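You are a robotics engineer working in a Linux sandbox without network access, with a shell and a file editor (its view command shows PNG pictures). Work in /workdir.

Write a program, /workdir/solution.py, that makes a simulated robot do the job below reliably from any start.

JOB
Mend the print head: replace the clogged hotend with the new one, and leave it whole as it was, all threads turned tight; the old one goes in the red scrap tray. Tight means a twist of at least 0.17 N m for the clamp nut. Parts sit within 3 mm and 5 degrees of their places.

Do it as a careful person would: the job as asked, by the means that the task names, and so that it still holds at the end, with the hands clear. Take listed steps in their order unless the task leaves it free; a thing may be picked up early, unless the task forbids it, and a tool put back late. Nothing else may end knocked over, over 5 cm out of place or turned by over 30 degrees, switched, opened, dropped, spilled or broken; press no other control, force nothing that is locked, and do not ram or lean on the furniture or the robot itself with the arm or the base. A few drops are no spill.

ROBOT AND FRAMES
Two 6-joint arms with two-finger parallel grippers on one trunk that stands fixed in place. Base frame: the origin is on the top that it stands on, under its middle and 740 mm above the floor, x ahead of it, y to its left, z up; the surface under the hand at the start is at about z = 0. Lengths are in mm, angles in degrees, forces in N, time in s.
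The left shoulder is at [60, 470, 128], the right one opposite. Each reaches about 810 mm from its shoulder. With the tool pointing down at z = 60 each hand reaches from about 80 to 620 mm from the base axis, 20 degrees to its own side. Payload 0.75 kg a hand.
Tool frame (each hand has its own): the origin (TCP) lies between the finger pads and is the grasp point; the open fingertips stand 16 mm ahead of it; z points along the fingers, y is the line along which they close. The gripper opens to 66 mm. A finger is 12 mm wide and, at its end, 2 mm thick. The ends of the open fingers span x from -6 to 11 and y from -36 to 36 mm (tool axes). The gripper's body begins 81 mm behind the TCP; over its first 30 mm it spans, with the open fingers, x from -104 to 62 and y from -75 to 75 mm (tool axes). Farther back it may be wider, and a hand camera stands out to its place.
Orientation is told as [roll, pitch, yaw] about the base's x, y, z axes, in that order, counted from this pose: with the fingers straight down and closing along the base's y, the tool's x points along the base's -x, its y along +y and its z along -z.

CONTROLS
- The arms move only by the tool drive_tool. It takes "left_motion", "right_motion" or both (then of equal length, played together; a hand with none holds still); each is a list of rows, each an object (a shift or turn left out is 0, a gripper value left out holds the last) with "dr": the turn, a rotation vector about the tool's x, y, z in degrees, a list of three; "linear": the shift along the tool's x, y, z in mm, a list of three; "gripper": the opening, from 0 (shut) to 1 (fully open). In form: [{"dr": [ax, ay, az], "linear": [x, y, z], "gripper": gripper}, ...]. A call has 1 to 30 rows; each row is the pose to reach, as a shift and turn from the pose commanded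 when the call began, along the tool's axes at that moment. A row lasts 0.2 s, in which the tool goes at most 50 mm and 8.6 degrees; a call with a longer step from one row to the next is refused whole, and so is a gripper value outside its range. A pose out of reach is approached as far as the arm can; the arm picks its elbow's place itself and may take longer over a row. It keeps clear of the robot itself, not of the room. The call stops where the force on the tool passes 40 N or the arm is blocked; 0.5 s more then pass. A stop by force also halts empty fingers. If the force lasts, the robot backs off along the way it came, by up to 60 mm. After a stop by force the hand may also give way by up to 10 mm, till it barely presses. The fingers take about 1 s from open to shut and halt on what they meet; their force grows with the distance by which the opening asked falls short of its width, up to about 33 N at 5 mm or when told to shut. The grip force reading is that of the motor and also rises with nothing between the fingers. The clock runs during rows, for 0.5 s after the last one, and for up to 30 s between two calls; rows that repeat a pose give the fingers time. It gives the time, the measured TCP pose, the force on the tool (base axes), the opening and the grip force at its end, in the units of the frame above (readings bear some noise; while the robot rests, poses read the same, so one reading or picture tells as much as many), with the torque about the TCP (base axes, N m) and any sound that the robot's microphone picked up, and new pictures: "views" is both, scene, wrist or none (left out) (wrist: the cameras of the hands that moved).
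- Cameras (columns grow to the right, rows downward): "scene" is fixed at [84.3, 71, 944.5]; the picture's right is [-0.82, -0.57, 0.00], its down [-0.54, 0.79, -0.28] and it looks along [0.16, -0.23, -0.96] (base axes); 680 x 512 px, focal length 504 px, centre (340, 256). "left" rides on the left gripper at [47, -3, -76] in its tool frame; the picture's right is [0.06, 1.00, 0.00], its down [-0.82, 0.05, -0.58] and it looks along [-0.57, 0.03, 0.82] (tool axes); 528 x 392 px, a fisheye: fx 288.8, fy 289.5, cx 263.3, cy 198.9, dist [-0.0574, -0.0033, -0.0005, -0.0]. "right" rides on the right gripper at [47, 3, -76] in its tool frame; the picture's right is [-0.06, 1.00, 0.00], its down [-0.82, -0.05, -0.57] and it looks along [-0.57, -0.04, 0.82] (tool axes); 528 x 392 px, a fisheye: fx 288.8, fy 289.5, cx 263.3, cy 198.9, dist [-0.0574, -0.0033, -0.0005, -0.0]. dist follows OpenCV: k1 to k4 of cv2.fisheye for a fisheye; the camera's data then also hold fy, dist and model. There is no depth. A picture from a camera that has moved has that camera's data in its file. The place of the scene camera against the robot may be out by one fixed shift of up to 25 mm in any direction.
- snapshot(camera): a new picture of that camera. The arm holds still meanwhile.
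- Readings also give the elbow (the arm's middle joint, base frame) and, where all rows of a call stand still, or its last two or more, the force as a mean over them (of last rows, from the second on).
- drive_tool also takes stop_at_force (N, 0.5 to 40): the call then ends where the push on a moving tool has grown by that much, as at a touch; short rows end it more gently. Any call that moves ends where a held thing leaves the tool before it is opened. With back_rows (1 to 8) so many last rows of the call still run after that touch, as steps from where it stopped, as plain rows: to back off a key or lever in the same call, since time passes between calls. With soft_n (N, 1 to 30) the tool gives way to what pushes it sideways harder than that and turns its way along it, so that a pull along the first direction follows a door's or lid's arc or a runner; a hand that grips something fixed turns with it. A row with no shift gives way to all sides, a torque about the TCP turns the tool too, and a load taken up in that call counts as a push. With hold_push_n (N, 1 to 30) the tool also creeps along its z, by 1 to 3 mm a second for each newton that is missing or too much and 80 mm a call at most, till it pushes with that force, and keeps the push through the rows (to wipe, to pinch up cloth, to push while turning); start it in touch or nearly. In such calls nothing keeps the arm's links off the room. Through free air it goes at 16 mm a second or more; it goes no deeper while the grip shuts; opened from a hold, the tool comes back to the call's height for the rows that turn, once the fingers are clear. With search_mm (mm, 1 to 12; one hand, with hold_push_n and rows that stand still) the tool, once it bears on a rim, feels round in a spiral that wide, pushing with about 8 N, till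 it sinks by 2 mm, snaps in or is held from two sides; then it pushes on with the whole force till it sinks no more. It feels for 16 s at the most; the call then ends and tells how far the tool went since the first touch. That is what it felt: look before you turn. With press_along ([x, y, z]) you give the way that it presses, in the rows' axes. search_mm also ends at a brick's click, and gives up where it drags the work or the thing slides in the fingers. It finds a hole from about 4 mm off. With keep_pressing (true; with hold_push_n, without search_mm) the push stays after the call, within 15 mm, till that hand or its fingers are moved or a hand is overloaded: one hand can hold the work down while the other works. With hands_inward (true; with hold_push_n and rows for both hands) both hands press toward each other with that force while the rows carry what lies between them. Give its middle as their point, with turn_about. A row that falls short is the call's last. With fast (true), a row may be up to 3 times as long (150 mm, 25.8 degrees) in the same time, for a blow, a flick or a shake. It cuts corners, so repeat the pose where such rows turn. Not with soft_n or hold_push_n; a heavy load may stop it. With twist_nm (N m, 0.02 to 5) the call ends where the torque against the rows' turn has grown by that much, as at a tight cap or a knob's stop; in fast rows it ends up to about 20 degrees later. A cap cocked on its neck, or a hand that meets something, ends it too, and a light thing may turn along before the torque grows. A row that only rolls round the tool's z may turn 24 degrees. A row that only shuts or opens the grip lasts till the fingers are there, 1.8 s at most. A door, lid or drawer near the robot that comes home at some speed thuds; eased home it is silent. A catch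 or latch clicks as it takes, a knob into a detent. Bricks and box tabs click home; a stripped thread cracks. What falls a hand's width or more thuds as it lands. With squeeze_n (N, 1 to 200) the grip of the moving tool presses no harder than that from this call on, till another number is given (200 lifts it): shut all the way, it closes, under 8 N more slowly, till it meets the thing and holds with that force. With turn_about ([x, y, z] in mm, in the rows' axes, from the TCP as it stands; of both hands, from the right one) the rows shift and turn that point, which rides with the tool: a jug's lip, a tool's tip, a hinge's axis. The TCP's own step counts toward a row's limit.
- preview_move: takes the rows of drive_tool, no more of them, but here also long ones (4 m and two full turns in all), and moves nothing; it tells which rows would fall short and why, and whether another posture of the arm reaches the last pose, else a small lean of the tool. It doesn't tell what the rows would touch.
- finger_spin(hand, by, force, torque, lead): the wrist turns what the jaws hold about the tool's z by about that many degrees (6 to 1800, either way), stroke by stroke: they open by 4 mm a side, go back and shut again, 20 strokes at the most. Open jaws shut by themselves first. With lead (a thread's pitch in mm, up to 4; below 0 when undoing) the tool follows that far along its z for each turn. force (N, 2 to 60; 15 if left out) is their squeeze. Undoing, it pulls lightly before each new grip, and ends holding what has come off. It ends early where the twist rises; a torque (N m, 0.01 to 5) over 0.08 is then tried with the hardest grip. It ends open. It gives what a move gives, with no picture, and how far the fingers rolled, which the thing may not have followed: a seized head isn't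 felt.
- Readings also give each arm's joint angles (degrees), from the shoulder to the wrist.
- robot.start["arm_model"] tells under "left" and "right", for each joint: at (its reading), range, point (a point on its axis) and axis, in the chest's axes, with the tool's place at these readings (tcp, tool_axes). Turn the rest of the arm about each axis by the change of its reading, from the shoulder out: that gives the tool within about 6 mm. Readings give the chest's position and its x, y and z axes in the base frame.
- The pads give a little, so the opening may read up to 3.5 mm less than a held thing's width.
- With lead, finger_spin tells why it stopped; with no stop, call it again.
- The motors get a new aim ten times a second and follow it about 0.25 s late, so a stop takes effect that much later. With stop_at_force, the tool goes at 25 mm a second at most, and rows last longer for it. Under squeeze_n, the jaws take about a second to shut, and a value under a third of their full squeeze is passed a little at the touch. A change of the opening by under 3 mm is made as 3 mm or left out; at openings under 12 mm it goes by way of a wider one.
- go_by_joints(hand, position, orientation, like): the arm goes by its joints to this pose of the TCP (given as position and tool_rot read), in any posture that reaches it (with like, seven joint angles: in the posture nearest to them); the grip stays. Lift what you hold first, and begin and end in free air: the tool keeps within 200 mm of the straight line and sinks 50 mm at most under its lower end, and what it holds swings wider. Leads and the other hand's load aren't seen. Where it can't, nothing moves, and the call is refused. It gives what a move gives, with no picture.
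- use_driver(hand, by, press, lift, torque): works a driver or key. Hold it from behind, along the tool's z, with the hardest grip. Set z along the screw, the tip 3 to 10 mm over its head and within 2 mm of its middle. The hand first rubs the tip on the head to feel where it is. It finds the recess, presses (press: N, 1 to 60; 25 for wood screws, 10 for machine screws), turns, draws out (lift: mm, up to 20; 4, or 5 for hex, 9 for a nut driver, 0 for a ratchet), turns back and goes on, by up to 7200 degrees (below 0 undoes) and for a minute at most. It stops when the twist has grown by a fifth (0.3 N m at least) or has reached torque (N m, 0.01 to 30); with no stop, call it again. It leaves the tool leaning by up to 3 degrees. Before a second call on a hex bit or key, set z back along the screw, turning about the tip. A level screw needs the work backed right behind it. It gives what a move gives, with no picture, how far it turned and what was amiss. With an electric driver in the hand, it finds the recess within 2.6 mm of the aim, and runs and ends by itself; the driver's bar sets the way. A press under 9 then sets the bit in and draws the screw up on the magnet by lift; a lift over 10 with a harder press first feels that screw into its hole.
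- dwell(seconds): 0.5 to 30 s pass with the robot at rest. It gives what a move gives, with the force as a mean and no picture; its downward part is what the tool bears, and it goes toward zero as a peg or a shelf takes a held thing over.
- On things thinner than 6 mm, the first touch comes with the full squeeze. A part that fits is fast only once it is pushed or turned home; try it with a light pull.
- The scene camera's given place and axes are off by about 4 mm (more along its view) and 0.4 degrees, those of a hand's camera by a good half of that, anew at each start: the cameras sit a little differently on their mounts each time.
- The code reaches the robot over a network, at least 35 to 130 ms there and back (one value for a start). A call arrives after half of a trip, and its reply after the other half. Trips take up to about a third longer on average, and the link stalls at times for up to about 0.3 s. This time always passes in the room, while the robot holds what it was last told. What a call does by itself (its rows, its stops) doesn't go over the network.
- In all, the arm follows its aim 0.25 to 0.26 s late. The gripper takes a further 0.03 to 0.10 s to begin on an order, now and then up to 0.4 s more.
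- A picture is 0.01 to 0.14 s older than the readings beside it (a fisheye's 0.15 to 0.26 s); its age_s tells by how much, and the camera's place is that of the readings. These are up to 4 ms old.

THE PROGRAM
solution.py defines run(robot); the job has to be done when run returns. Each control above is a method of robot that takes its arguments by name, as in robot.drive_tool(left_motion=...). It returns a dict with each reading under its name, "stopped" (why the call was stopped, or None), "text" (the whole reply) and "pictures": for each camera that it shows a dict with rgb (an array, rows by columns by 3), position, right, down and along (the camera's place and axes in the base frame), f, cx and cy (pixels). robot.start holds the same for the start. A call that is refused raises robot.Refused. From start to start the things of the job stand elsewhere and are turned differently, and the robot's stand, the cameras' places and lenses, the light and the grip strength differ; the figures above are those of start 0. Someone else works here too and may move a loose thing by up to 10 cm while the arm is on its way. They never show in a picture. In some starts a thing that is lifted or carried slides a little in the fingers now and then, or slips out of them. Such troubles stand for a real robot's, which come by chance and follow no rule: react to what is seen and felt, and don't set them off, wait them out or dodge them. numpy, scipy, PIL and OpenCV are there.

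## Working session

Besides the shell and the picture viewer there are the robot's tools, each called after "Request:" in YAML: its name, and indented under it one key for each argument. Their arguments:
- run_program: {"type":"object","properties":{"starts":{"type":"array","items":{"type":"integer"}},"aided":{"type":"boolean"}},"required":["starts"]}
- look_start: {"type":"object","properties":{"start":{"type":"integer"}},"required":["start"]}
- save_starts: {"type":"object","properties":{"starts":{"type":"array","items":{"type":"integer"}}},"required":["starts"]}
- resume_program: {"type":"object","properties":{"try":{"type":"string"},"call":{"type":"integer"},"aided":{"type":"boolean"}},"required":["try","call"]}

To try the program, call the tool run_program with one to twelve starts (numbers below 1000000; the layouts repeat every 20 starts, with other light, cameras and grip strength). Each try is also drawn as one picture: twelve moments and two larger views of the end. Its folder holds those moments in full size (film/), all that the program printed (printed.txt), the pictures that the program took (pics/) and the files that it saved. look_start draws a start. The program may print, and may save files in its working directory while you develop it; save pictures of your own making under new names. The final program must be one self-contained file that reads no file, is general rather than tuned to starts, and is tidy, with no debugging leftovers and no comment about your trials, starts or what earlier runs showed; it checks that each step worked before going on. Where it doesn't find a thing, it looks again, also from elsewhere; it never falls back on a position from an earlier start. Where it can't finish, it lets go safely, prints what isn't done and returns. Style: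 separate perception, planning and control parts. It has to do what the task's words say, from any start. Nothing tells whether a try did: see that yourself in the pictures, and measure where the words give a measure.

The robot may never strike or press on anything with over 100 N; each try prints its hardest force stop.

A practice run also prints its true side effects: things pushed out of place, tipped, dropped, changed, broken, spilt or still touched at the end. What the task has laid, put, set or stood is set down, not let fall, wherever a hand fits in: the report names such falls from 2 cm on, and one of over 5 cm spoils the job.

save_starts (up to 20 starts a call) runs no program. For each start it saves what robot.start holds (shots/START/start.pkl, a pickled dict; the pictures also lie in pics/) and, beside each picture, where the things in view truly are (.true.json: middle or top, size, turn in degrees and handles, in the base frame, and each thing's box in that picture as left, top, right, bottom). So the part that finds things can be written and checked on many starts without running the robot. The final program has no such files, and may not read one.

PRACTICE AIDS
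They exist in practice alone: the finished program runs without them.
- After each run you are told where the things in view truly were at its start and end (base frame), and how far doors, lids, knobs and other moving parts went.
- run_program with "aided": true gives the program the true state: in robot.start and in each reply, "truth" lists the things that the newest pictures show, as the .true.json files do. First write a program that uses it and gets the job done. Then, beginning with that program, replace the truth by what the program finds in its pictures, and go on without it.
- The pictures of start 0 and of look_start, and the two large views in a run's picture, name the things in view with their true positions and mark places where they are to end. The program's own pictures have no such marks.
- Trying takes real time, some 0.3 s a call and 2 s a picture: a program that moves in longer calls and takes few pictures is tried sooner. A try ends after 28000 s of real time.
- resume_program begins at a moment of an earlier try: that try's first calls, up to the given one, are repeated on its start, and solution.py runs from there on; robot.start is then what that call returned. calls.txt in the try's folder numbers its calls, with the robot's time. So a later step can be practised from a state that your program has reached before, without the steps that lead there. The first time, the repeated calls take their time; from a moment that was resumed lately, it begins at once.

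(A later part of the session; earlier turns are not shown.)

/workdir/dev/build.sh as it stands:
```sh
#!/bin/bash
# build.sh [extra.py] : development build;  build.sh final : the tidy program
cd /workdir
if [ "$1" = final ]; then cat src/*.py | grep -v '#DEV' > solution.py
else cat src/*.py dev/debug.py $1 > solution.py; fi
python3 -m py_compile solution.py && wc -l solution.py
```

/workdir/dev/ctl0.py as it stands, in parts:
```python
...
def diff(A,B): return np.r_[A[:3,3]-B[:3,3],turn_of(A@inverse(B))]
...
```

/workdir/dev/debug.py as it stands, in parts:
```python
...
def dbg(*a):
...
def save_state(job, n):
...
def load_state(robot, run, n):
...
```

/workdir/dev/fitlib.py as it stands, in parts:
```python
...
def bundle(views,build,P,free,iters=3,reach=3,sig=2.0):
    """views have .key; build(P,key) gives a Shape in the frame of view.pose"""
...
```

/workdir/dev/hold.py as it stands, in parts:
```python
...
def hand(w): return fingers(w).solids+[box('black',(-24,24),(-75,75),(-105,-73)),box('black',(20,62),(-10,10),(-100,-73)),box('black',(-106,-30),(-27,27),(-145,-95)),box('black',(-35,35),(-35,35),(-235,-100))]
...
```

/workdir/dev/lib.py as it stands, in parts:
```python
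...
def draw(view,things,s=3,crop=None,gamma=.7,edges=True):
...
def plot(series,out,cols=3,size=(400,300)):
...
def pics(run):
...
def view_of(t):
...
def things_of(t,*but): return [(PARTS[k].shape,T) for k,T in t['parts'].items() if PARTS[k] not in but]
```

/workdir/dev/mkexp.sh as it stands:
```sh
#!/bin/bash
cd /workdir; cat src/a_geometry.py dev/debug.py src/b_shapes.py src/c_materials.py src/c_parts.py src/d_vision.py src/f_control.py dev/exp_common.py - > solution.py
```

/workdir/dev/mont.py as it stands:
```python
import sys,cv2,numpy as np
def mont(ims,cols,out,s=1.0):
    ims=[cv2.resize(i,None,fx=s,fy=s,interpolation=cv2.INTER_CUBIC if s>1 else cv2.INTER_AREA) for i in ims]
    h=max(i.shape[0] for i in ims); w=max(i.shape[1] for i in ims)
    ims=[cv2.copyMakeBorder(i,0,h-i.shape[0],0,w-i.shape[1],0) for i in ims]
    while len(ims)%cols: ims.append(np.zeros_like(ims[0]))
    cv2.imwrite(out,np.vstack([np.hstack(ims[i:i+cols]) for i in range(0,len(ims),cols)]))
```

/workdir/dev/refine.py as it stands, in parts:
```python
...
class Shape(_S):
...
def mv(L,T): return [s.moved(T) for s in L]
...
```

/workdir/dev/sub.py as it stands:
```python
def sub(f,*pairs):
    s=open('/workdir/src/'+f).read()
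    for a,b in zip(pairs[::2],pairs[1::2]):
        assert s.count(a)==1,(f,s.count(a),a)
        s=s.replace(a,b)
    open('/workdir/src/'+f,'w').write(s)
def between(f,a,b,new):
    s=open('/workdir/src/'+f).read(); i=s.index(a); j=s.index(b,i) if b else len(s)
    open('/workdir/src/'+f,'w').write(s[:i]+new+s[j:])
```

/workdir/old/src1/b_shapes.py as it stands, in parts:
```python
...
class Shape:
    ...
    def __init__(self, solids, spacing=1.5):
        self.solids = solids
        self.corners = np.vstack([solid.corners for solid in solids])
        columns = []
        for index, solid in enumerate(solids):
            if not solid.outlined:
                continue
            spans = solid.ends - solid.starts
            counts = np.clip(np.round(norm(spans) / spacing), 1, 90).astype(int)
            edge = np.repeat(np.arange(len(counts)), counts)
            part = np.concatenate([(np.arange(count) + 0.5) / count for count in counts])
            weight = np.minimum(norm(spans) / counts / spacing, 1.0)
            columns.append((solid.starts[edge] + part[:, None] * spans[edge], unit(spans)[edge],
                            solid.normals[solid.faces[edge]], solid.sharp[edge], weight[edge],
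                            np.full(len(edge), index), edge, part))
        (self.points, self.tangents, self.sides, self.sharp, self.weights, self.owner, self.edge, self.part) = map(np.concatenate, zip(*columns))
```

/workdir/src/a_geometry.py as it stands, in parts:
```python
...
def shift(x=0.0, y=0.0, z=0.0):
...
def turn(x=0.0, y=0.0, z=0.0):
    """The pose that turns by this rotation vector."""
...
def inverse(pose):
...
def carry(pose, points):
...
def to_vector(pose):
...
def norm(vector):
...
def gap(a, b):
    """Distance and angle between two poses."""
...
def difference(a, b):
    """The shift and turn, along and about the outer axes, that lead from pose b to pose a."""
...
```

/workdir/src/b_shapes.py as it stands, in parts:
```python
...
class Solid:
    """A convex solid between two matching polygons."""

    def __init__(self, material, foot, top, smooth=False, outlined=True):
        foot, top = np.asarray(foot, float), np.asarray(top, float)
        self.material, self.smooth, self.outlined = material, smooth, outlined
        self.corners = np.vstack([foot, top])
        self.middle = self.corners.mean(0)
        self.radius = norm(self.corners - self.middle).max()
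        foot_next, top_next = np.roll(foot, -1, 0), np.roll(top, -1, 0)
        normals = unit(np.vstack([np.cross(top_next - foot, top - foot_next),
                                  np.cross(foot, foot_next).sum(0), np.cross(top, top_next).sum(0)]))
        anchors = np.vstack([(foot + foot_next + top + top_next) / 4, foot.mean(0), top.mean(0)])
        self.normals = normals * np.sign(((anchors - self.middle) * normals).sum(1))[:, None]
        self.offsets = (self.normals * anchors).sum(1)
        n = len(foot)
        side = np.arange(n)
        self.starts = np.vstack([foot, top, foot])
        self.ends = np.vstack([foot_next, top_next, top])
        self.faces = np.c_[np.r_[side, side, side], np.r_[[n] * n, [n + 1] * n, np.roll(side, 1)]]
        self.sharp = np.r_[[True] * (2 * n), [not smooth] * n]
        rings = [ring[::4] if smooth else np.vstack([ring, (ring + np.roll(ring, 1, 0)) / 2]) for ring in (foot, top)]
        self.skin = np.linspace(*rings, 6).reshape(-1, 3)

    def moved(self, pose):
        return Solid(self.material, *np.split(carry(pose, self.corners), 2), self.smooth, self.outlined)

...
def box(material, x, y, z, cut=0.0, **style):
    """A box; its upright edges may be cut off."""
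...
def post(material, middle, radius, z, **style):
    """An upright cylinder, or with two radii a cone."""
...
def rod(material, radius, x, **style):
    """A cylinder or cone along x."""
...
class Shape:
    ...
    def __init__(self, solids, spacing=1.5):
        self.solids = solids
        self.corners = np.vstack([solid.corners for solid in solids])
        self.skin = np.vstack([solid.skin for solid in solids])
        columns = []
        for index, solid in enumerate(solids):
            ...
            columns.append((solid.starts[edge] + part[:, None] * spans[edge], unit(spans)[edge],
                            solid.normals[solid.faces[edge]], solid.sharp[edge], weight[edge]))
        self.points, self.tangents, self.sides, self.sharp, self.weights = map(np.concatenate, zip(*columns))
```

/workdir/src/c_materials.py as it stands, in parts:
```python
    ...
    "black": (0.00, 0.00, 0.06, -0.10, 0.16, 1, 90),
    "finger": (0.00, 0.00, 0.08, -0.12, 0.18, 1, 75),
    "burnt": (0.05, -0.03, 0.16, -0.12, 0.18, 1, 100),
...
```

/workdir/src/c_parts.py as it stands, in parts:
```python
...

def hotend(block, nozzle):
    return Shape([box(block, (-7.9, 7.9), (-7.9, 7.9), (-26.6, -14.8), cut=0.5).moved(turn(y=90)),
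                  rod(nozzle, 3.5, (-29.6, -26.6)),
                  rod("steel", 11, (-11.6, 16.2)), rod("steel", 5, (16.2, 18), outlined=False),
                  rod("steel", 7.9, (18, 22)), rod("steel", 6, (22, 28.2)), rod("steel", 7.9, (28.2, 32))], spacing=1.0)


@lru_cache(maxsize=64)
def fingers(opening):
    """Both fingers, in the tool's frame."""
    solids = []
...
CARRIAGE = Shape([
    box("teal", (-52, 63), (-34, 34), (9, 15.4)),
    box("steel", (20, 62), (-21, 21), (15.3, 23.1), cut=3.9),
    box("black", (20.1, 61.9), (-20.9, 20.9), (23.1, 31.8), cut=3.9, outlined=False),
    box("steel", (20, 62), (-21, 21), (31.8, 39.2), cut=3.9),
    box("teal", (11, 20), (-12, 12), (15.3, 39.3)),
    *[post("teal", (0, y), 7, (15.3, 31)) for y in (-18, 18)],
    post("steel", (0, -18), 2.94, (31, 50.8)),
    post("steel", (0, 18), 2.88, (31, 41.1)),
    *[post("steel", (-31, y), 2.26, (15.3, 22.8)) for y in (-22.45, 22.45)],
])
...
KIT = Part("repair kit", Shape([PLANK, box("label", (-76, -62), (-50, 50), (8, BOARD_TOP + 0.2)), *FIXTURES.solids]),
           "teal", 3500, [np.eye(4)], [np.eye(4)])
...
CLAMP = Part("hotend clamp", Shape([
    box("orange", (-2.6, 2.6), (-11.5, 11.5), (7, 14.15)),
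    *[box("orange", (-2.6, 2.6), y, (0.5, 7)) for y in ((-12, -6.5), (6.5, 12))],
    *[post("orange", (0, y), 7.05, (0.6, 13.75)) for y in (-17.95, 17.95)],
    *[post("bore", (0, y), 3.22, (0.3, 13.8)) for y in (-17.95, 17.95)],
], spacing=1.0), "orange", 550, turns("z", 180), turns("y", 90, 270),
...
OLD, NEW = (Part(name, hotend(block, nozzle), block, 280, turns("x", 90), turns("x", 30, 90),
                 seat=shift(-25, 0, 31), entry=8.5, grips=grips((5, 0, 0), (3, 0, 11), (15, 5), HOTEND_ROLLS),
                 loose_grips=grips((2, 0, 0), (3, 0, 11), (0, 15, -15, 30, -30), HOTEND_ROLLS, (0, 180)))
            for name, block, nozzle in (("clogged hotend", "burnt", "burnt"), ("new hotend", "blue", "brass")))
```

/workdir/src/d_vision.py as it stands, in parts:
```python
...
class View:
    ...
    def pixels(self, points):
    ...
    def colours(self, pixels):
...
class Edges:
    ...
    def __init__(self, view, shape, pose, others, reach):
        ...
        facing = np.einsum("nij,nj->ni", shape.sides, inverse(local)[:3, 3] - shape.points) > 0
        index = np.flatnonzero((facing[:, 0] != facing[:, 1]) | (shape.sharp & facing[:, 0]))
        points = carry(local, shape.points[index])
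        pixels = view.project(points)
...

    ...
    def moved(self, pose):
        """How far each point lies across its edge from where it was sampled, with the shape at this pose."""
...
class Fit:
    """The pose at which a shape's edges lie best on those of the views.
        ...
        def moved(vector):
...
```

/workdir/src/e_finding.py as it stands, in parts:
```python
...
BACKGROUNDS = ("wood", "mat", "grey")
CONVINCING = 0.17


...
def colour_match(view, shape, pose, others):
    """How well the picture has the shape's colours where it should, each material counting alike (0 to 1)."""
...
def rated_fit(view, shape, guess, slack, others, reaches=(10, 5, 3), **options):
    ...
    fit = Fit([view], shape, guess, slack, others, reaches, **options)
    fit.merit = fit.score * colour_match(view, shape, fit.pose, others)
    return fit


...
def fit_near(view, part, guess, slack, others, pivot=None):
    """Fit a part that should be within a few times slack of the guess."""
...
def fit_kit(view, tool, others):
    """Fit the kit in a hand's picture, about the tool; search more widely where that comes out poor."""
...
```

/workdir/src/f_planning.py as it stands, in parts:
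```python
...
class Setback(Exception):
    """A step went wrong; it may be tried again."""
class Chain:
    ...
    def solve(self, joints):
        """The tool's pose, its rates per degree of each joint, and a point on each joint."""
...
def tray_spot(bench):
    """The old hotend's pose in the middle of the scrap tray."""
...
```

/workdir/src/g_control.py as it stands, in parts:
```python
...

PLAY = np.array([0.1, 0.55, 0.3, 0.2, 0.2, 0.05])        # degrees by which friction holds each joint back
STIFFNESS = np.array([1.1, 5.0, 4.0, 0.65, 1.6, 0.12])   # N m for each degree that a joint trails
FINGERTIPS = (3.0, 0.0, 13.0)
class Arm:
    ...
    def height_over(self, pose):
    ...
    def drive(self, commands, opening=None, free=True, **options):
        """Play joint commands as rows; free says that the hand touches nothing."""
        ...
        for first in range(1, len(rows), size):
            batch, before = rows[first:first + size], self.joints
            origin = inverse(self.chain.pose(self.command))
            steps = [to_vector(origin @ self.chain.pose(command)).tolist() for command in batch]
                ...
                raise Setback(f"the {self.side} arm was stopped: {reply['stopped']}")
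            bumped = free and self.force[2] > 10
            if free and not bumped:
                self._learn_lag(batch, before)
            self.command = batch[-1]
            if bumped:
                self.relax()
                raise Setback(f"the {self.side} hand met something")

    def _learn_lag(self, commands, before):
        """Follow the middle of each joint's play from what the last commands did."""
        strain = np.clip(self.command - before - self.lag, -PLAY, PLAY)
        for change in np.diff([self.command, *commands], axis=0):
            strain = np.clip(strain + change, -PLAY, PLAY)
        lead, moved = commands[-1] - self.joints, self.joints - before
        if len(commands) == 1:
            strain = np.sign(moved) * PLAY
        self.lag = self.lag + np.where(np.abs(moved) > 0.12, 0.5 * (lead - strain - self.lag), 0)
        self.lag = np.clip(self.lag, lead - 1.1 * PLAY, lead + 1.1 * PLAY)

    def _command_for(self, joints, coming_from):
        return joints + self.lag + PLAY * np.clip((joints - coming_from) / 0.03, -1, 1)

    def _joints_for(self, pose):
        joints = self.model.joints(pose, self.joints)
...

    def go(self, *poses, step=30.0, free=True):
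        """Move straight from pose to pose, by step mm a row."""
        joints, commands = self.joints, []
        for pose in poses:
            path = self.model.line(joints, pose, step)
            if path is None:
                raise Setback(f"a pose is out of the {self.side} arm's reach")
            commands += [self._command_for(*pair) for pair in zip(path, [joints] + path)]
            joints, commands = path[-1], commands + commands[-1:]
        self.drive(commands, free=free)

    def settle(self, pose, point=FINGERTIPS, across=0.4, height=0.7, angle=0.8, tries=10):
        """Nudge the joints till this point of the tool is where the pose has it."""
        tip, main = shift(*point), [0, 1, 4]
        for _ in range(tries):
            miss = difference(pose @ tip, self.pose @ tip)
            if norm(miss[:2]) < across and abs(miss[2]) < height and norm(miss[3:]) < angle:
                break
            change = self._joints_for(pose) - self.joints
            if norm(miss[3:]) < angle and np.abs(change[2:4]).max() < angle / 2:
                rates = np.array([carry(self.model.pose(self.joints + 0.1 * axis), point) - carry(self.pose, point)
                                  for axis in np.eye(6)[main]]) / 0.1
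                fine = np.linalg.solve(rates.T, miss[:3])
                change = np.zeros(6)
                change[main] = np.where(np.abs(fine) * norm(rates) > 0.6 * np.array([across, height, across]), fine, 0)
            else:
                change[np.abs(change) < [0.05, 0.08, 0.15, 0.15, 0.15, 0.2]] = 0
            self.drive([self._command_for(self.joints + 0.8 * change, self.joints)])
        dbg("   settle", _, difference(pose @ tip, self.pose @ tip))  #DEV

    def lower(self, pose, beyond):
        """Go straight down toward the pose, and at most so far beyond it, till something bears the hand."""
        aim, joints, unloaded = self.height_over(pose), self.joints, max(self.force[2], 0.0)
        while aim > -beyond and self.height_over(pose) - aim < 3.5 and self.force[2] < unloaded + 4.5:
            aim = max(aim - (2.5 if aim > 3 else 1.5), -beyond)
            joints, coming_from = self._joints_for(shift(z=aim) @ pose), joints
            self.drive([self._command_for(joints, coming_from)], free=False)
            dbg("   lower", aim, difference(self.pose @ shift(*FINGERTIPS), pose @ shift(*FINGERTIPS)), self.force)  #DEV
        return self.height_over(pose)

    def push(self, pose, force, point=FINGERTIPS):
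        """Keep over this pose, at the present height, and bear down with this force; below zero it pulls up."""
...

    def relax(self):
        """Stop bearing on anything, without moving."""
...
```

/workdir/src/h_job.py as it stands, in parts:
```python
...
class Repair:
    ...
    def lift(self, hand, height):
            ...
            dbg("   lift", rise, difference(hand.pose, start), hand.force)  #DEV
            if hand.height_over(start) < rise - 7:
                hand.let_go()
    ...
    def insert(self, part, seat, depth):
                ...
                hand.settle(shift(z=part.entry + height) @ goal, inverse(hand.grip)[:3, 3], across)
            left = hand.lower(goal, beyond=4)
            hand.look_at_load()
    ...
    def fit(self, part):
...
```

View /workdir/view/a.png

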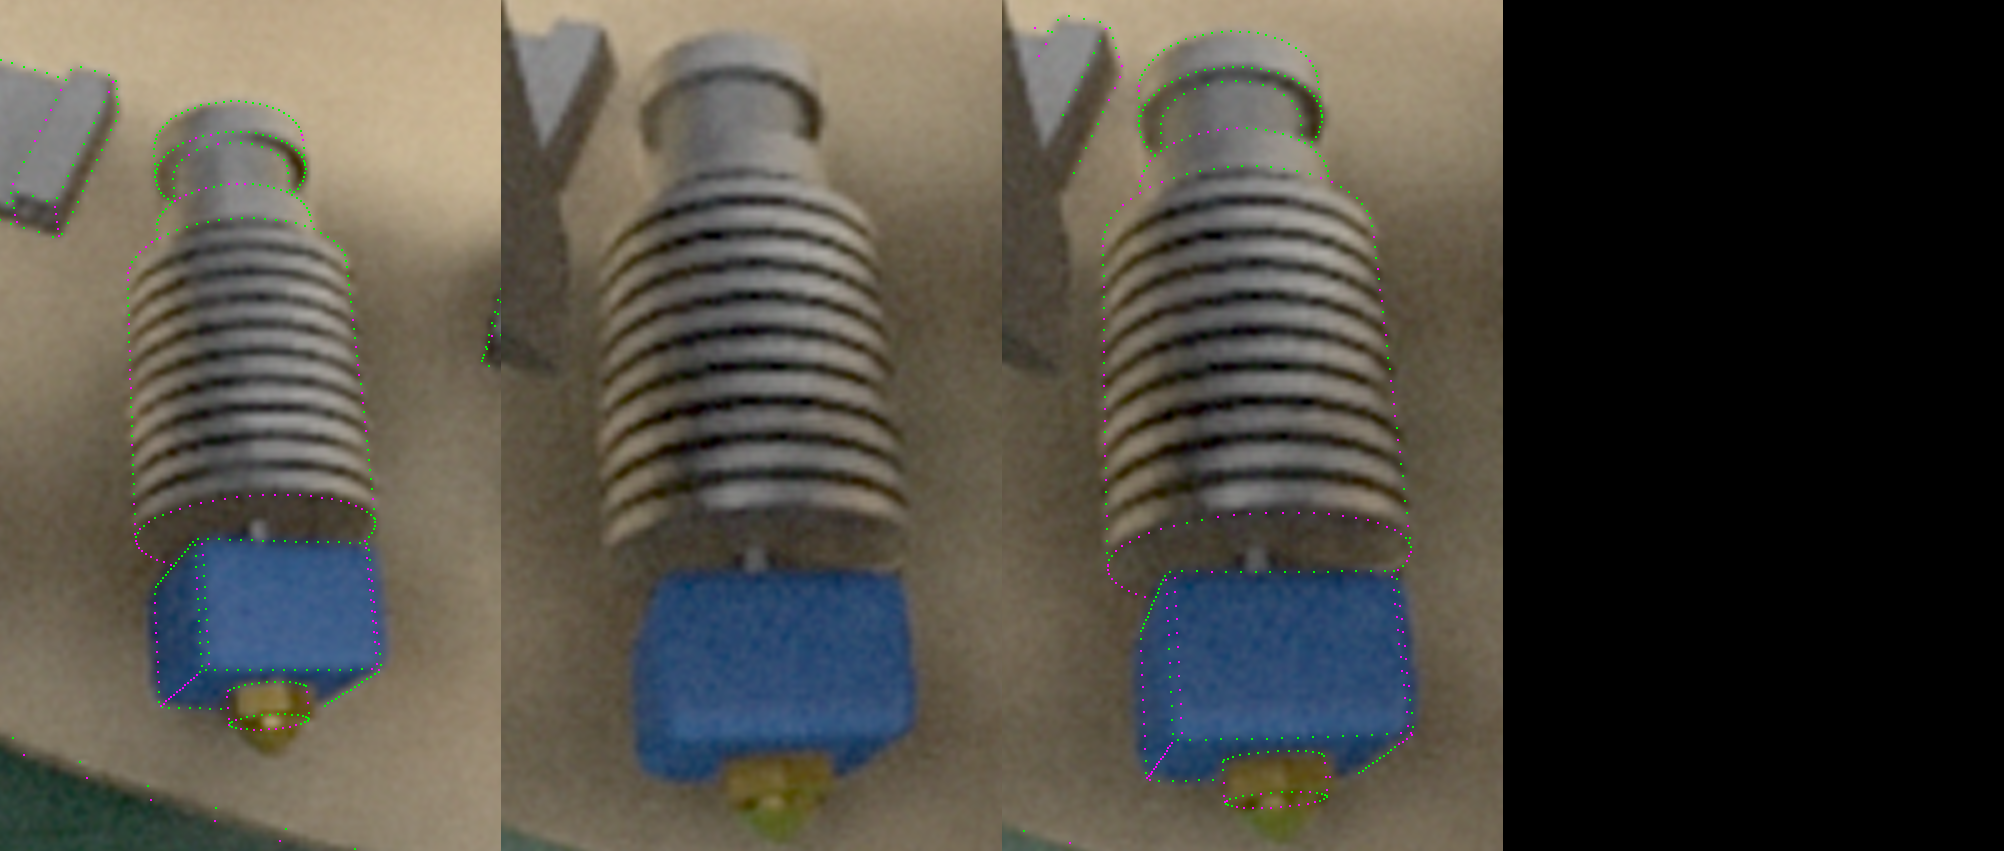

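```bash
cd /workdir && cat > /tmp/e.py <<'E'
exec(open('/workdir/dev/sub.py').read())
sub('b_shapes.py','''    """A convex solid between two matching polygons."""

    def __init__(self, material, foot, top, smooth=False, outlined=True):''','''    """A convex solid between two matching polygons; a fine one only counts in the last round of a fit."""

    def __init__(self, material, foot, top, smooth=False, outlined=True, fine=False):''',
'self.material, self.smooth, self.outlined = material, smooth, outlined','self.material, self.smooth, self.outlined, self.fine = material, smooth, outlined, fine',
'self.smooth, self.outlined)','self.smooth, self.outlined, self.fine)',
'solid.sharp[edge], weight[edge]))','solid.sharp[edge], weight[edge],\n                            np.full(len(edge), solid.fine)))',
'self.sharp, self.weights = map','self.sharp, self.weights, self.fine = map')
sub('d_vision.py','''        index = np.flatnonzero((facing[:, 0] != facing[:, 1]) | (shape.sharp & facing[:, 0]))
''','''        drawn = (facing[:, 0] != facing[:, 1]) | (shape.sharp & facing[:, 0])
        index = np.flatnonzero(drawn & ~(shape.fine & (reach > 3)))
''')
sub('c_materials.py','''    "finger":''','''    "shadow": (0.00, 0.00, 0.20, -0.25, 0.20, 1, 30),
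    "finger":''')
E
python3 /tmp/e.py; cat > dev/refine2.py <<'E'
import sys; sys.argv.append('x')
exec(open('/workdir/dev/refine.py').read())
def hot(P,block,noz):
    b=P['b']
    return [box(block,(-b,b),(-b,b),(P['b0'],P['b1']),cut=P['bc']).moved(turn(y=90)), rod(noz,3.6,(P['n0'],P['b0']),outlined=block=='blue'),rod(noz,(0.7,P['nr']),(P['nt'],P['n0']),outlined=block=='blue'),
      rod('steel',P['R'],(P['f0'],P['f1'])), *[rod('shadow',P['R']+.02,(P['g0']+i*P['p']/5,P['g0']+i*P['p']/5+P['g']),fine=True) for i in range(9)],
      rod('shadow',5,(P['f1'],P['c0']),outlined=False),rod('steel',P['cr'],(P['c0'],P['c1'])),rod('steel',P['gr'],(P['c1'],P['t0'])),rod('steel',P['cr'],(P['t0'],P['t1']))]
P=dict(b=8.2,b0=-26.6,b1=-14.8,bc=.6,n0=-29.6,nt=-32,nr=2.8,R=11,f0=-11.2,f1=16.2,g0=-9.6,p=14.3,g=1.0,c0=18,c1=22,cr=7.9,gr=6,t0=28.2,t1=32,x=-25.4,roll=0.)
V=[]
for r,ii in (('021_start4',(22,27,28,32,33)),('022_start4',(0,1))):
    Q=pics(r)
    for i in ii: v=view_of(Q[i]); v.key='oc' if i in (22,27,28) else 'o'; V.append(v)
Q=pics('022_start4')
for i in (11,12):
    v=view_of(Q[i]); v.key='n'; v.pose=inverse(Q[i]['parts'][NEW.name])@v.pose; V.append(v)
def build(P,k):
    if k=='n': return Shape(hot(P,'blue','brass'))
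    return Shape(KIT.shape.solids+mv(hot(P,'burnt','burnt'),shift(P['x'],0,31)@turn(x=P['roll']*5))+('c' in k)*mv(CLAMP.shape.solids,CLAMP.seat))
# profile along the top line
S=[]
for v in V[3:]:
    T=np.eye(4) if v.key=='n' else shift(-25.4,0,31); x=np.arange(-15,22,.1)
    c=np.mean([v.colours(v.pixels(carry(T,np.c_[x,0*x+11*np.sin(a),0*x+11*np.cos(a)]))).mean(-1) for a in np.linspace(-.4,.4,15)],0); S.append((x,c/c.mean()))
    from scipy.signal import find_peaks
    print(x[find_peaks(-gaussian_filter1d(c,2),prominence=8)[0]])
plot([('p',S[1::2])],'view/a.png',1,(1400,400))
E
python3 dev/refine2.py
```

```text
[-11.9  -8.6  -6.   -3.2  -0.5   2.2   4.9   7.6  10.3  13.   15.3]
[-8.5 -5.9 -3.1 -0.4  2.3  5.   7.7 10.5 13.1 15.8]
[-8.7 -6.  -3.3 -0.6  2.1  4.8  7.5 10.3 13.  15.2]
[-8.6 -5.8 -3.2 -0.4  2.3  5.   7.7 10.4 13.1 15.7]
[-8.7 -6.  -3.2 -0.5  2.3  5.   7.8 10.5 13.2 15.6]
[-8.7 -6.  -3.3 -0.5  2.2  5.   7.7 10.4 13.2 15.6]
```

View /workdir/view/a.png

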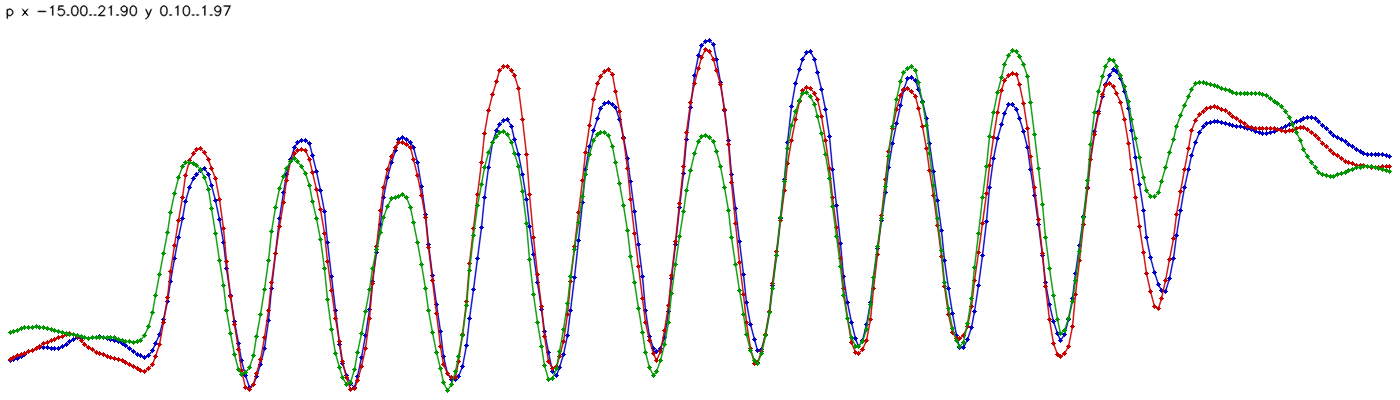

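```bash
cd /workdir && sed -i '/^# profile along/,$d' dev/refine2.py && sed -i 's/f0=-11.2,f1=16.2,g0=-9.6,p=14.3,g=1.0/f0=-10.8,f1=15.2,g0=-9.25,p=13.6,g=1.25/' dev/refine2.py && cat >> dev/refine2.py <<'E'
for r in (-2,2): print(r,[Fit([v],build({**P,'roll':r},v.key),np.eye(4),[.01]*6,reaches=(4,)).support.round(1) for v in V[3:7]])
P['roll']=1.8
P=bundle(V,build,P,[k for k in P if k not in('R','x','c0')],iters=5,reach=3)
mont([draw(v,[(build(P,v.key),np.eye(4))],s=5,crop=((0,0,0) if v.key=='n' else (-25,0,31),(45,85)),gamma=.5) for v in (V[3],V[4],V[7],V[8])],4,'view/a.png')
E
python3 dev/refine2.py
```

```text
-2 [np.float64(759.6), np.float64(640.8), np.float64(765.7), np.float64(626.0)]
2 [np.float64(742.9), np.float64(632.9), np.float64(750.6), np.float64(616.8)]
score [0.64 0.64 0.63 0.65 0.65 0.65 0.64 0.71 0.71] rms 0.40
b=8.07, b0=-25.75, b1=-14.52, bc=0.79, n0=-28.99, nt=-32.02, nr=3.25(+-0.3), f0=-10.33, f1=15.51, g0=-8.85, p=13.54, g=1.23, c1=22.19, cr=8.15, gr=6.15, t0=28.43, t1=32.10, roll=1.42
```

View /workdir/view/a.png

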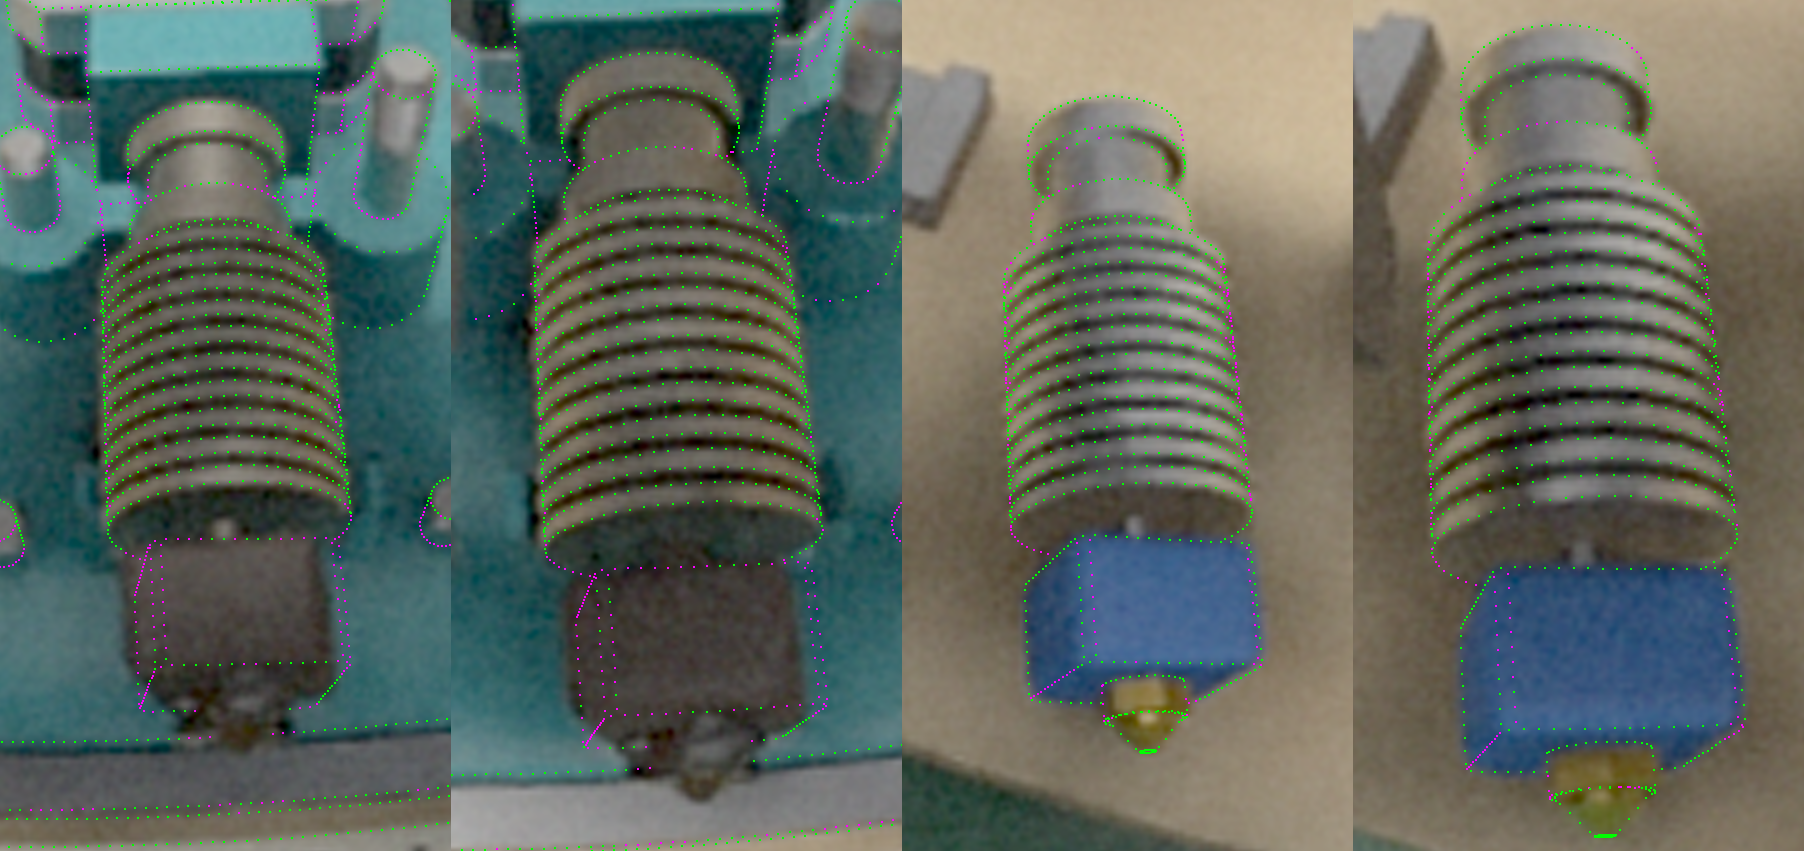

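```bash
cd /workdir && sed -i "s/^P\['roll'\]=1.8/P['roll']=-1.4/; /^for r in (-2,2)/d" dev/refine2.py && python3 dev/refine2.py && cat > dev/refine3.py <<'E'
import sys; sys.argv.append('x')
exec(open('/workdir/dev/refine.py').read())
P=dict(sx0=-2.5,sx1=2.5,sy=6.4,sz=25,pz=31,pr=7,px=0,rx0=-33.5,rx1=-28.5,rz=20,ry0=11.5,ry1=14.5,rt=31,st=50.8,pt=41.1,sr=2.94,qr=2.88,kx=0,gx=-31,gy=22.45,gt=22.8,gr=2.26,ky=18)
def build(P,k):
    sx=(P['sx0'],P['sx1']); rx=(P['rx0'],P['rx1'])
    L=KIT.shape.solids[:-6]+[*[post('teal',(P['px'],y),P['pr'],(15.3,P['pz'])) for y in (-18,18)],post('steel',(P['kx'],-P['ky']),P['sr'],(P['pz'],P['st'])),post('steel',(P['kx'],P['ky']),P['qr'],(P['pz'],P['pt'])),
      *[post('steel',(P['gx'],y),P['gr'],(15.3,P['gt'])) for y in (-P['gy'],P['gy'])],
      box('teal',sx,(-12,12),(15.3,P['sz'])),*[box('teal',sx,y,(P['sz'],P['pz'])) for y in ((-12,-P['sy']),(P['sy'],12))],
      box('teal',rx,(-P['ry0'],P['ry0']),(15.3,P['rz'])),*[box('teal',rx,y,(15.3,P['rt'])) for y in ((-P['ry1'],-P['ry0']),(P['ry0'],P['ry1']))]]
    return Shape(L)
Q=pics('022_start4'); V=[]
for i in range(5,11): v=view_of(Q[i]); v.key='k'; V.append(v)
P=bundle(V,build,P,list(P),iters=5,reach=5)
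mont([draw(v,[(build(P,v.key),np.eye(4))],s=3.2,crop=((-15,0,25),85),gamma=.6) for v in (V[1],V[3],V[4])],3,'view/a.png')
E
python3 dev/refine3.py
```

```text
score [0.65 0.65 0.64 0.67 0.67 0.66 0.65 0.71 0.71] rms 0.40
b=8.10, b0=-25.62, b1=-14.59, bc=0.30, n0=-28.95, nt=-31.96, nr=3.25(+-0.3), f0=-10.33, f1=15.51, g0=-8.84, p=13.54, g=1.23, c1=22.17, cr=8.15, gr=6.13, t0=28.44, t1=32.09, roll=-1.94
score [0.64 0.6  0.62 0.62 0.67 0.64] rms 0.44
sx0=-2.90, sx1=2.30, sy=6.15, sz=25.03, pz=31.23, pr=6.95, px=-0.38, rx0=-34.37, rx1=-28.57, rz=20.01(+-0.3), ry0=11.26, ry1=13.95, rt=32.12(+-0.3), st=50.71, pt=41.31, sr=2.96, qr=2.86, kx=-0.14, gx=-31.40, gy=22.05, gt=23.50, gr=1.87, ky=18.07
```

View /workdir/view/a.png

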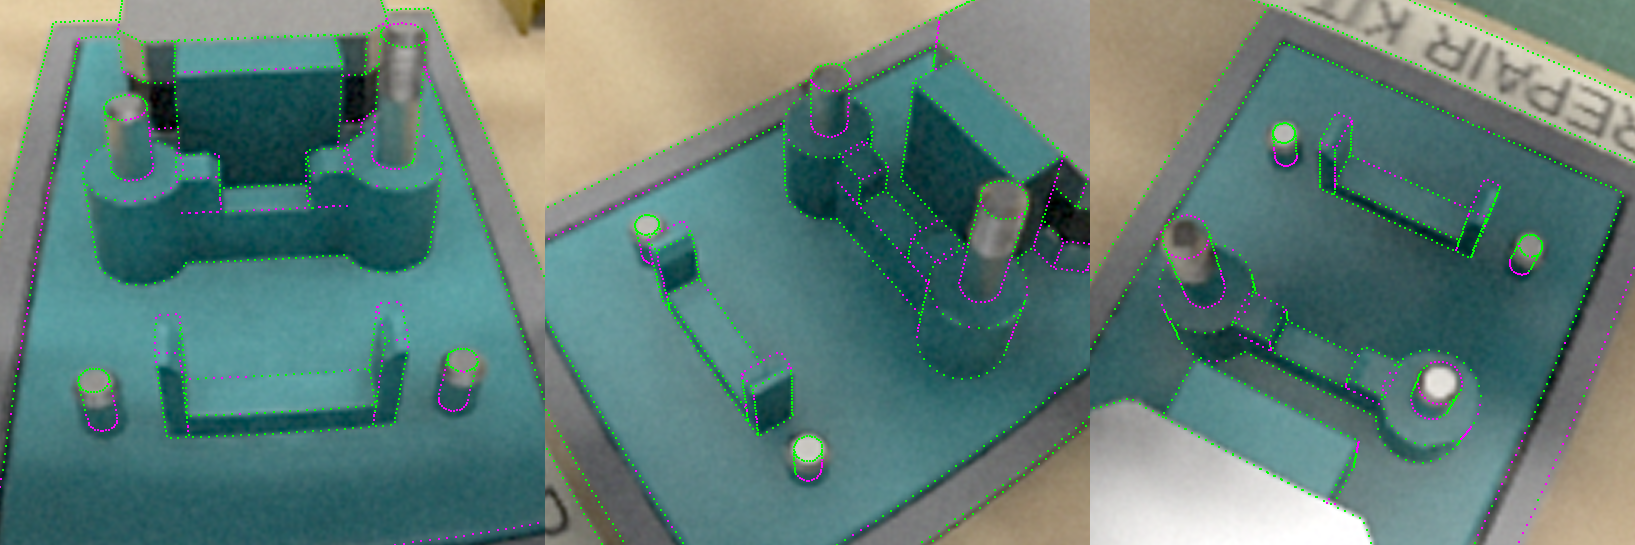

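```bash
cd /workdir && cat > /tmp/e.py <<'E'
exec(open('/workdir/dev/sub.py').read())
between('c_parts.py','def hotend(','@lru_cache','''def hotend(block, nozzle):
    return Shape([box(block, (-8.1, 8.1), (-8.1, 8.1), (-25.65, -14.6)).moved(turn(y=90)),
                  rod(nozzle, (0.7, 3.2), (-32, -29), outlined=False), rod(nozzle, 3.6, (-29, -25.65)),
                  rod("steel", 11, (-10.33, 15.5)), rod("shadow", 5, (15.5, 18), outlined=False),
                  *[rod("shadow", 11.02, (x, x + 1.23), fine=True) for x in -8.84 + 2.708 * np.arange(9)],
                  rod("steel", 8.12, (18, 22.17)), rod("steel", 6.1, (22.17, 28.43)), rod("steel", 8.12, (28.43, 32.1))],
                 spacing=1.0)


''')
sub('c_parts.py','''    *[post("teal", (0, y), 7, (15.3, 31)) for y in (-18, 18)],
''','''    *[post("teal", (0, y), 7, (15.3, 31)) for y in (-18, 18)],
    *[box("teal", (-2.6, 2.5), y, (15.3, top)) for y, top in (((-12, -6.2), 31), ((-6.2, 6.2), 25), ((6.2, 12), 31))],
    *[box("teal", (-34.1, -28.3), y, (15.3, top)) for y, top in (((-14, -11.3), 31), ((-11.3, 11.3), 20), ((11.3, 14), 31))],
''','seat=shift(-25, 0, 31), entry=8.5','seat=shift(-25.3, 0, 31), entry=6.5')
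E
python3 /tmp/e.py; cat > /tmp/a.py <<'E'
exec(open('/workdir/dev/lib.py').read())
for r,ii in (('021_start4',(22,27,28,32,33,34,35,36)),('022_start4',range(13))):
    Q=pics(r)
    for i in ii:
        v=view_of(Q[i]); o=things_of(Q[i],KIT); t0=time.time()
        f=fit_kit(v,v.tool,o); s=''
        if f:
            v.pose=inverse(f.pose)@v.pose
            g=Fit([v],CARRIAGE,np.eye(4),(.5,.5,.01,.01,.01,.3),o+[(KIT.shape,shift(z=-.05))],(3,)); s=f'{f.merit:.2f} {g.state[[0,1,5]]}'
        t1=time.time()
        for P in (OLD,NEW):
            T=Q[i]['before'].get(P.name) if P is OLD else Q[i]['parts'].get(P.name)
            if f: T=inverse(f.pose)@T
            h=fit_near(v,P,T,(4,4,3,5,5,6),things_of(Q[i],P))
            if h: s+=f' | {P.name[:3]} {h.merit:.2f} {h.support:.0f} {to_vector(h.pose)}'
        print(i,'%.2f %.2f'%(t1-t0,time.time()-t1),' '.join(s.split()))
E
python3 /tmp/a.py
```

```text
22 0.09 0.48 0.64 [-0.02 -0.23 0.22] | clo 0.63 447 [-25.23 0.2 31.06 -6.34 0.55 -0.62]
27 0.10 0.54 0.62 [-0.1 0.26 -0.09] | clo 0.60 351 [-24.35 0.46 29.91 -1.69 -0.45 -0.38] | new 0.27 15 [-45.31 159.22 19.89 -0.9 -0.14 23.55]
28 0.09 0.43 0.62 [-0.07 0.25 -0.12] | clo 0.59 358 [-25.67 0.56 31.92 -4.3 1.74 -0.67]
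32 0.12 0.74 0.59 [-0.2 -0.17 -0.03] | clo 0.64 357 [-25.98 0.35 31.65 -3.95 0. -0.46] | new 0.25 62 [-45.81 160.26 19.06 -0.55 0.68 21.43]
33 0.10 0.57 0.60 [-0.09 -0.06 -0.05] | clo 0.62 422 [-26.02 0.48 31.9 -6.31 0.43 -0.58] | new 0.19 21 [-45.2 159.9 19.23 -1.43 1.24 23.66]
34 0.07 0.44 0.61 [-0.12 -0.33 0.02] | clo 0.57 332 [-26.01 -2.03 49.34 -8.23 -0.43 -0.12]
35 0.05 0.40 0.56 [-0.06 -0.03 -0. ] | clo 0.51 337 [ -52.21 -188.95 68.26 -3.15 -3.54 -0.11]
36 0.09 0.46 0.49 [-0.05 0.02 0.02] | clo 0.36 248 [ -6.93 -189.38 23.05 3.33 -0.83 -0.07]
0 0.12 0.75 0.60 [-0.21 -0.16 -0.07] | clo 0.60 346 [-26.08 0.3 31.68 -4.48 0.11 -0.52] | new 0.24 59 [-45.87 159.99 19.16 -0.36 0.65 21.42]
1 0.10 0.68 0.58 [-0.08 -0.12 0.01] | clo 0.60 423 [-25.71 0.39 31.27 -8.61 -0.16 -0.59] | new 0.21 37 [-45.01 160.01 19.36 -1.63 2.3 24.4 ]
2 0.08 0.60 0.59 [-0.24 -0.26 -0.19] | clo 0.54 323 [-25.7 -2.41 48.27 -0.56 0.21 -0.6 ] | new 0.19 29 [-45.03 159.77 19.56 -1.32 1.38 24.52]
3 0.10 0.46 0.53 [-0.2 0.02 -0.01] | clo 0.47 325 [ -52.75 -187.81 71.08 3.65 -2.03 -0.46]
4 0.11 0.47 0.51 [-0.08 0.06 0.03] | clo 0.31 247 [ -8.17 -186.36 23.42 -3.64 -0.87 -0.21]
5 0.12 0.70 0.58 [-0.22 -0.09 0.01] | new 0.24 58 [-45.99 159.66 19.67 -0.86 0.57 21.69]
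6 0.14 0.47 0.50 [-0.3 -0.25 0.07]
7 0.11 0.47 0.58 [-0.02 -0.16 0.11]
8 0.12 0.48 0.54 [-0.14 0.19 0. ] | new 0.40 16 [-47.87 159.38 19.35 -1.23 1.09 24.29]
9 0.11 0.67 0.63 [-0.1 -0.18 0.14] | new 0.24 68 [-46.36 160.19 18.87 -0.97 -0.56 20.9 ]
10 0.11 0.67 0.60 [-0.16 -0.02 0. ] | new 0.28 63 [-46.22 161.18 17.74 -0.61 0.62 22.12]
11 0.08 0.60 0.51 [-0.22 -0.57 -0.01] | new 0.59 362 [-45.34 158.66 19.1 16.73 2.35 21.88]
12 0.03 0.46 0.53 [ 0. 0. -0.] | new 0.60 428 [-45.12 158.5 18.5 19.45 2.78 22.44]
```

```bash
cd /workdir && cat > /tmp/e.py <<'E'
exec(open('/workdir/dev/sub.py').read())
sub('g_control.py','''PLAY = np.array([0.1, 0.55, 0.3, 0.2, 0.2, 0.05])        # degrees by which friction holds each joint back
''','''PLAY = np.array([0.1, 0.18, 0.3, 0.15, 0.2, 0.05])       # degrees by which friction holds each joint back
PLAY_BY_REACH = np.array([0, 1.25e-3, 0, 0, 0, 0])       # and more for each mm that the arm reaches out
''','''            batch, before = rows[first:first + size], self.joints
''','''            batch = rows[first:first + size]
''')
between('g_control.py','            bumped = free and','    def _joints_for','''            self.command = batch[-1]
            if free and self.force[2] > 10:
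                self.relax()
                raise Setback(f"the {self.side} hand met something")

    def follow(self, path, free=True):
        """Drive through these joint angles, and learn the lag from where the joints end."""
        play = PLAY + PLAY_BY_REACH * norm(self.chain.pose(self.joints)[:2, 3] - self.chain.points[0, :2])
        before, drag, commands = self.joints, 0.0, []
        for joints, change in zip(path, np.diff([before, *path], axis=0)):
            slowness = np.clip(1.4 - 0.6 * np.abs(change), 0, 1)
            drag = np.where(change == 0, drag, play * slowness * np.clip(change / 0.03, -1, 1))
            commands.append(joints + self.lag + drag)
        self.drive(commands, free=free)
        if free or abs(self.force[2]) < 3:
            lead = self.command - self.joints
            self.lag = self.lag + np.where(np.abs(self.joints - before) > 0.12, 0.5 * (path[-1] - self.joints), 0)
            self.lag = np.clip(self.lag, lead - 1.2 * play, lead + 1.2 * play) if free else self.lag

''')
between('g_control.py','    def go(','    def push(','''    def go(self, *poses, step=30.0, free=True):
        """Move straight from pose to pose, by step mm a row."""
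        path = [self.joints]
        for pose in poses:
            line = self.model.line(path[-1], pose, step)
            if line is None:
                raise Setback(f"a pose is out of the {self.side} arm's reach")
            path += line + line[-1:]
        self.follow(path[1:], free)

    def _nudge(self, pose, point, across, height, angle, free=True):
        """One short step that brings the point toward its place in the pose, with as few joints as will do."""
        change, main = self._joints_for(pose) - self.joints, [0, 1, 4]
        if gap(pose, self.pose)[1] < angle and np.abs(change[2:4]).max() < angle:
            rates = np.array([carry(self.model.pose(self.joints + 0.1 * axis), point) - carry(self.pose, point)
                              for axis in np.eye(6)[main]]) / 0.1
            fine = np.linalg.solve(rates.T, carry(pose, point) - carry(self.pose, point))
            change = np.zeros(6)
            change[main] = np.where(np.abs(fine) * norm(rates) > 0.6 * np.array([across, height, across]), fine, 0)
        else:
            change[np.abs(change) < [0.05, 0.08, 0.15, 0.15, 0.15, 0.2]] = 0
        self.follow([self.joints + (0.8 if free else 1.0) * change], free)

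    def settle(self, pose, point=FINGERTIPS, across=0.4, height=0.7, angle=0.8, tries=10):
        """Nudge the joints till this point of the tool is where the pose has it."""
        for _ in range(tries):
            miss = difference(pose @ shift(*point), self.pose @ shift(*point))
            if norm(miss[:2]) < across and abs(miss[2]) < height and norm(miss[3:]) < angle:
                break
            self._nudge(pose, point, across, height, angle)
        dbg("   settle", _, difference(pose @ shift(*point), self.pose @ shift(*point)))  #DEV

    def lower(self, pose, beyond, point=FINGERTIPS):
        """Go straight down toward the pose, and at most so far beyond it, till something bears the hand."""
        aim, unloaded = self.height_over(pose), max(self.force[2], 0.0)
        while aim > -beyond and self.height_over(pose) - aim < 4 and self.force[2] < unloaded + 4.5:
            aim = max(min(aim - 1.5, self.height_over(pose) - 2.5), -beyond)
            self._nudge(shift(z=aim) @ pose, point, across=0.6, height=0.0, angle=1.5, free=False)
            dbg("   lower", aim, difference(self.pose @ shift(*point), pose @ shift(*point)), self.force)  #DEV
        return self.height_over(pose)

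''')
sub('h_job.py','if hand.height_over(start) < rise - 7:','if hand.force[2] < -12:',
'left = hand.lower(goal, beyond=4)','left = hand.lower(goal, 4, inverse(hand.grip)[:3, 3])')
sub('e_finding.py','''    fit.merit = fit.score * colour_match(view, shape, fit.pose, others)
''','''    fit.merit = fit.score * colour_match(view, shape, fit.pose, others) * min(1.0, fit.support / LEAST_SUPPORT)
''','CONVINCING = 0.17\n','CONVINCING = 0.18\nLEAST_SUPPORT = 12.0\n')
E
python3 /tmp/e.py; grep -h "spot" runs/021*/dbg.txt | awk '{print $2,$3,$4,$5}' | head -12; cat dev/t_scene.py; grep -n " 338\.[3-6] s" runs/022_start4/calls.txt
```

```text
scrap tray 0.56 52.60
new hotend 0.56 54.81
fan shroud 0.62 229.94
fan shroud 0.57 254.78
fan shroud 0.59 264.05
clamp nut 0.35 80.94
clamp nut 0.45 93.74
clamp nut 0.43 100.78
clamp nut 0.40 91.97
clamp nut 0.42 93.93
clamp nut 0.38 87.56
clamp nut 0.48 102.71
exec(open('/workdir/dev/lib.py').read())
for n in range(20):
    st=pickle.load(open(f'shots/{n}/start.pkl','rb')); p=st['pictures']['scene']
    t=time.time(); bal=colour_balance(p['rgb']); v=View(p,bal); f=search(v,KIT,[]); B=Bench()
    if not f: print(n,'no kit'); continue
    M={s:ArmModel(st,s) for s in ('right','left')}
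    for m in M.values(): m.place_kit(shift(*ORIGIN[n]))
    v.pose=inverse(f.pose)@v.pose; s=f'{n} {bal} kit {f.merit:.2f} {f.pose[:2,3]-ORIGIN[n]} {turn_of(f.pose)}'
    g=search(v,NEW,B.things()); B.poses[NEW]=g.pose; B.poses[TRAY]=shift(-10,-190,9.3); s+=f' new {g.merit:.2f} {g.pose[:3,3].round()} {time.time()-t:.1f}s'; t=time.time()
    for part in (SHROUD,NUT,CLAMP):
        m=plan_parking({'right':M['right']},B,part,part.grips); B.poses[part]=m.target; s+=f' {m.target[:2,3]}'
    B.poses[OLD]=tray_spot(B); s+=f' {time.time()-t:.1f}s'; t=time.time()
    m=plan_fitting(M,B,NEW) or plan_parking(M,B,NEW,NEW.loose_grips)
    s+=f' | {m.side} {to_vector(m.pose@m.grip@FINGERS_DOWN).round()} {to_vector(m.target@m.grip@FINGERS_DOWN).round()}' if m else ' NO MOVE'
    print(s.replace('  ',' ').replace('  ',' '),'%.1fs'%(time.time()-t))
267:267 338.4 s drive_tool
268:268 338.5 s snapshot
```

```bash
cd /workdir && sed -i 's/self.height_over(pose) - aim < 4 and/self.height_over(pose) - aim < 5 and/' src/g_control.py && cat > /tmp/x.py <<'E'
def run(robot):
    job = load_state(robot, '022_start4', 4); h = job.right
    job.bench.poses[OLD] = tray_spot(job.bench)
    for n, step in enumerate((lambda: job.fit(NEW), lambda: job.fit(CLAMP), job.fit_nut)):
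        dbg('== STEP')
        try: step()
        except Setback as e:
            dbg('SETBACK', e); return
        save_state(job, 5 + n)
E
dev/build.sh /tmp/x.py
```

```text
1663 solution.py
```

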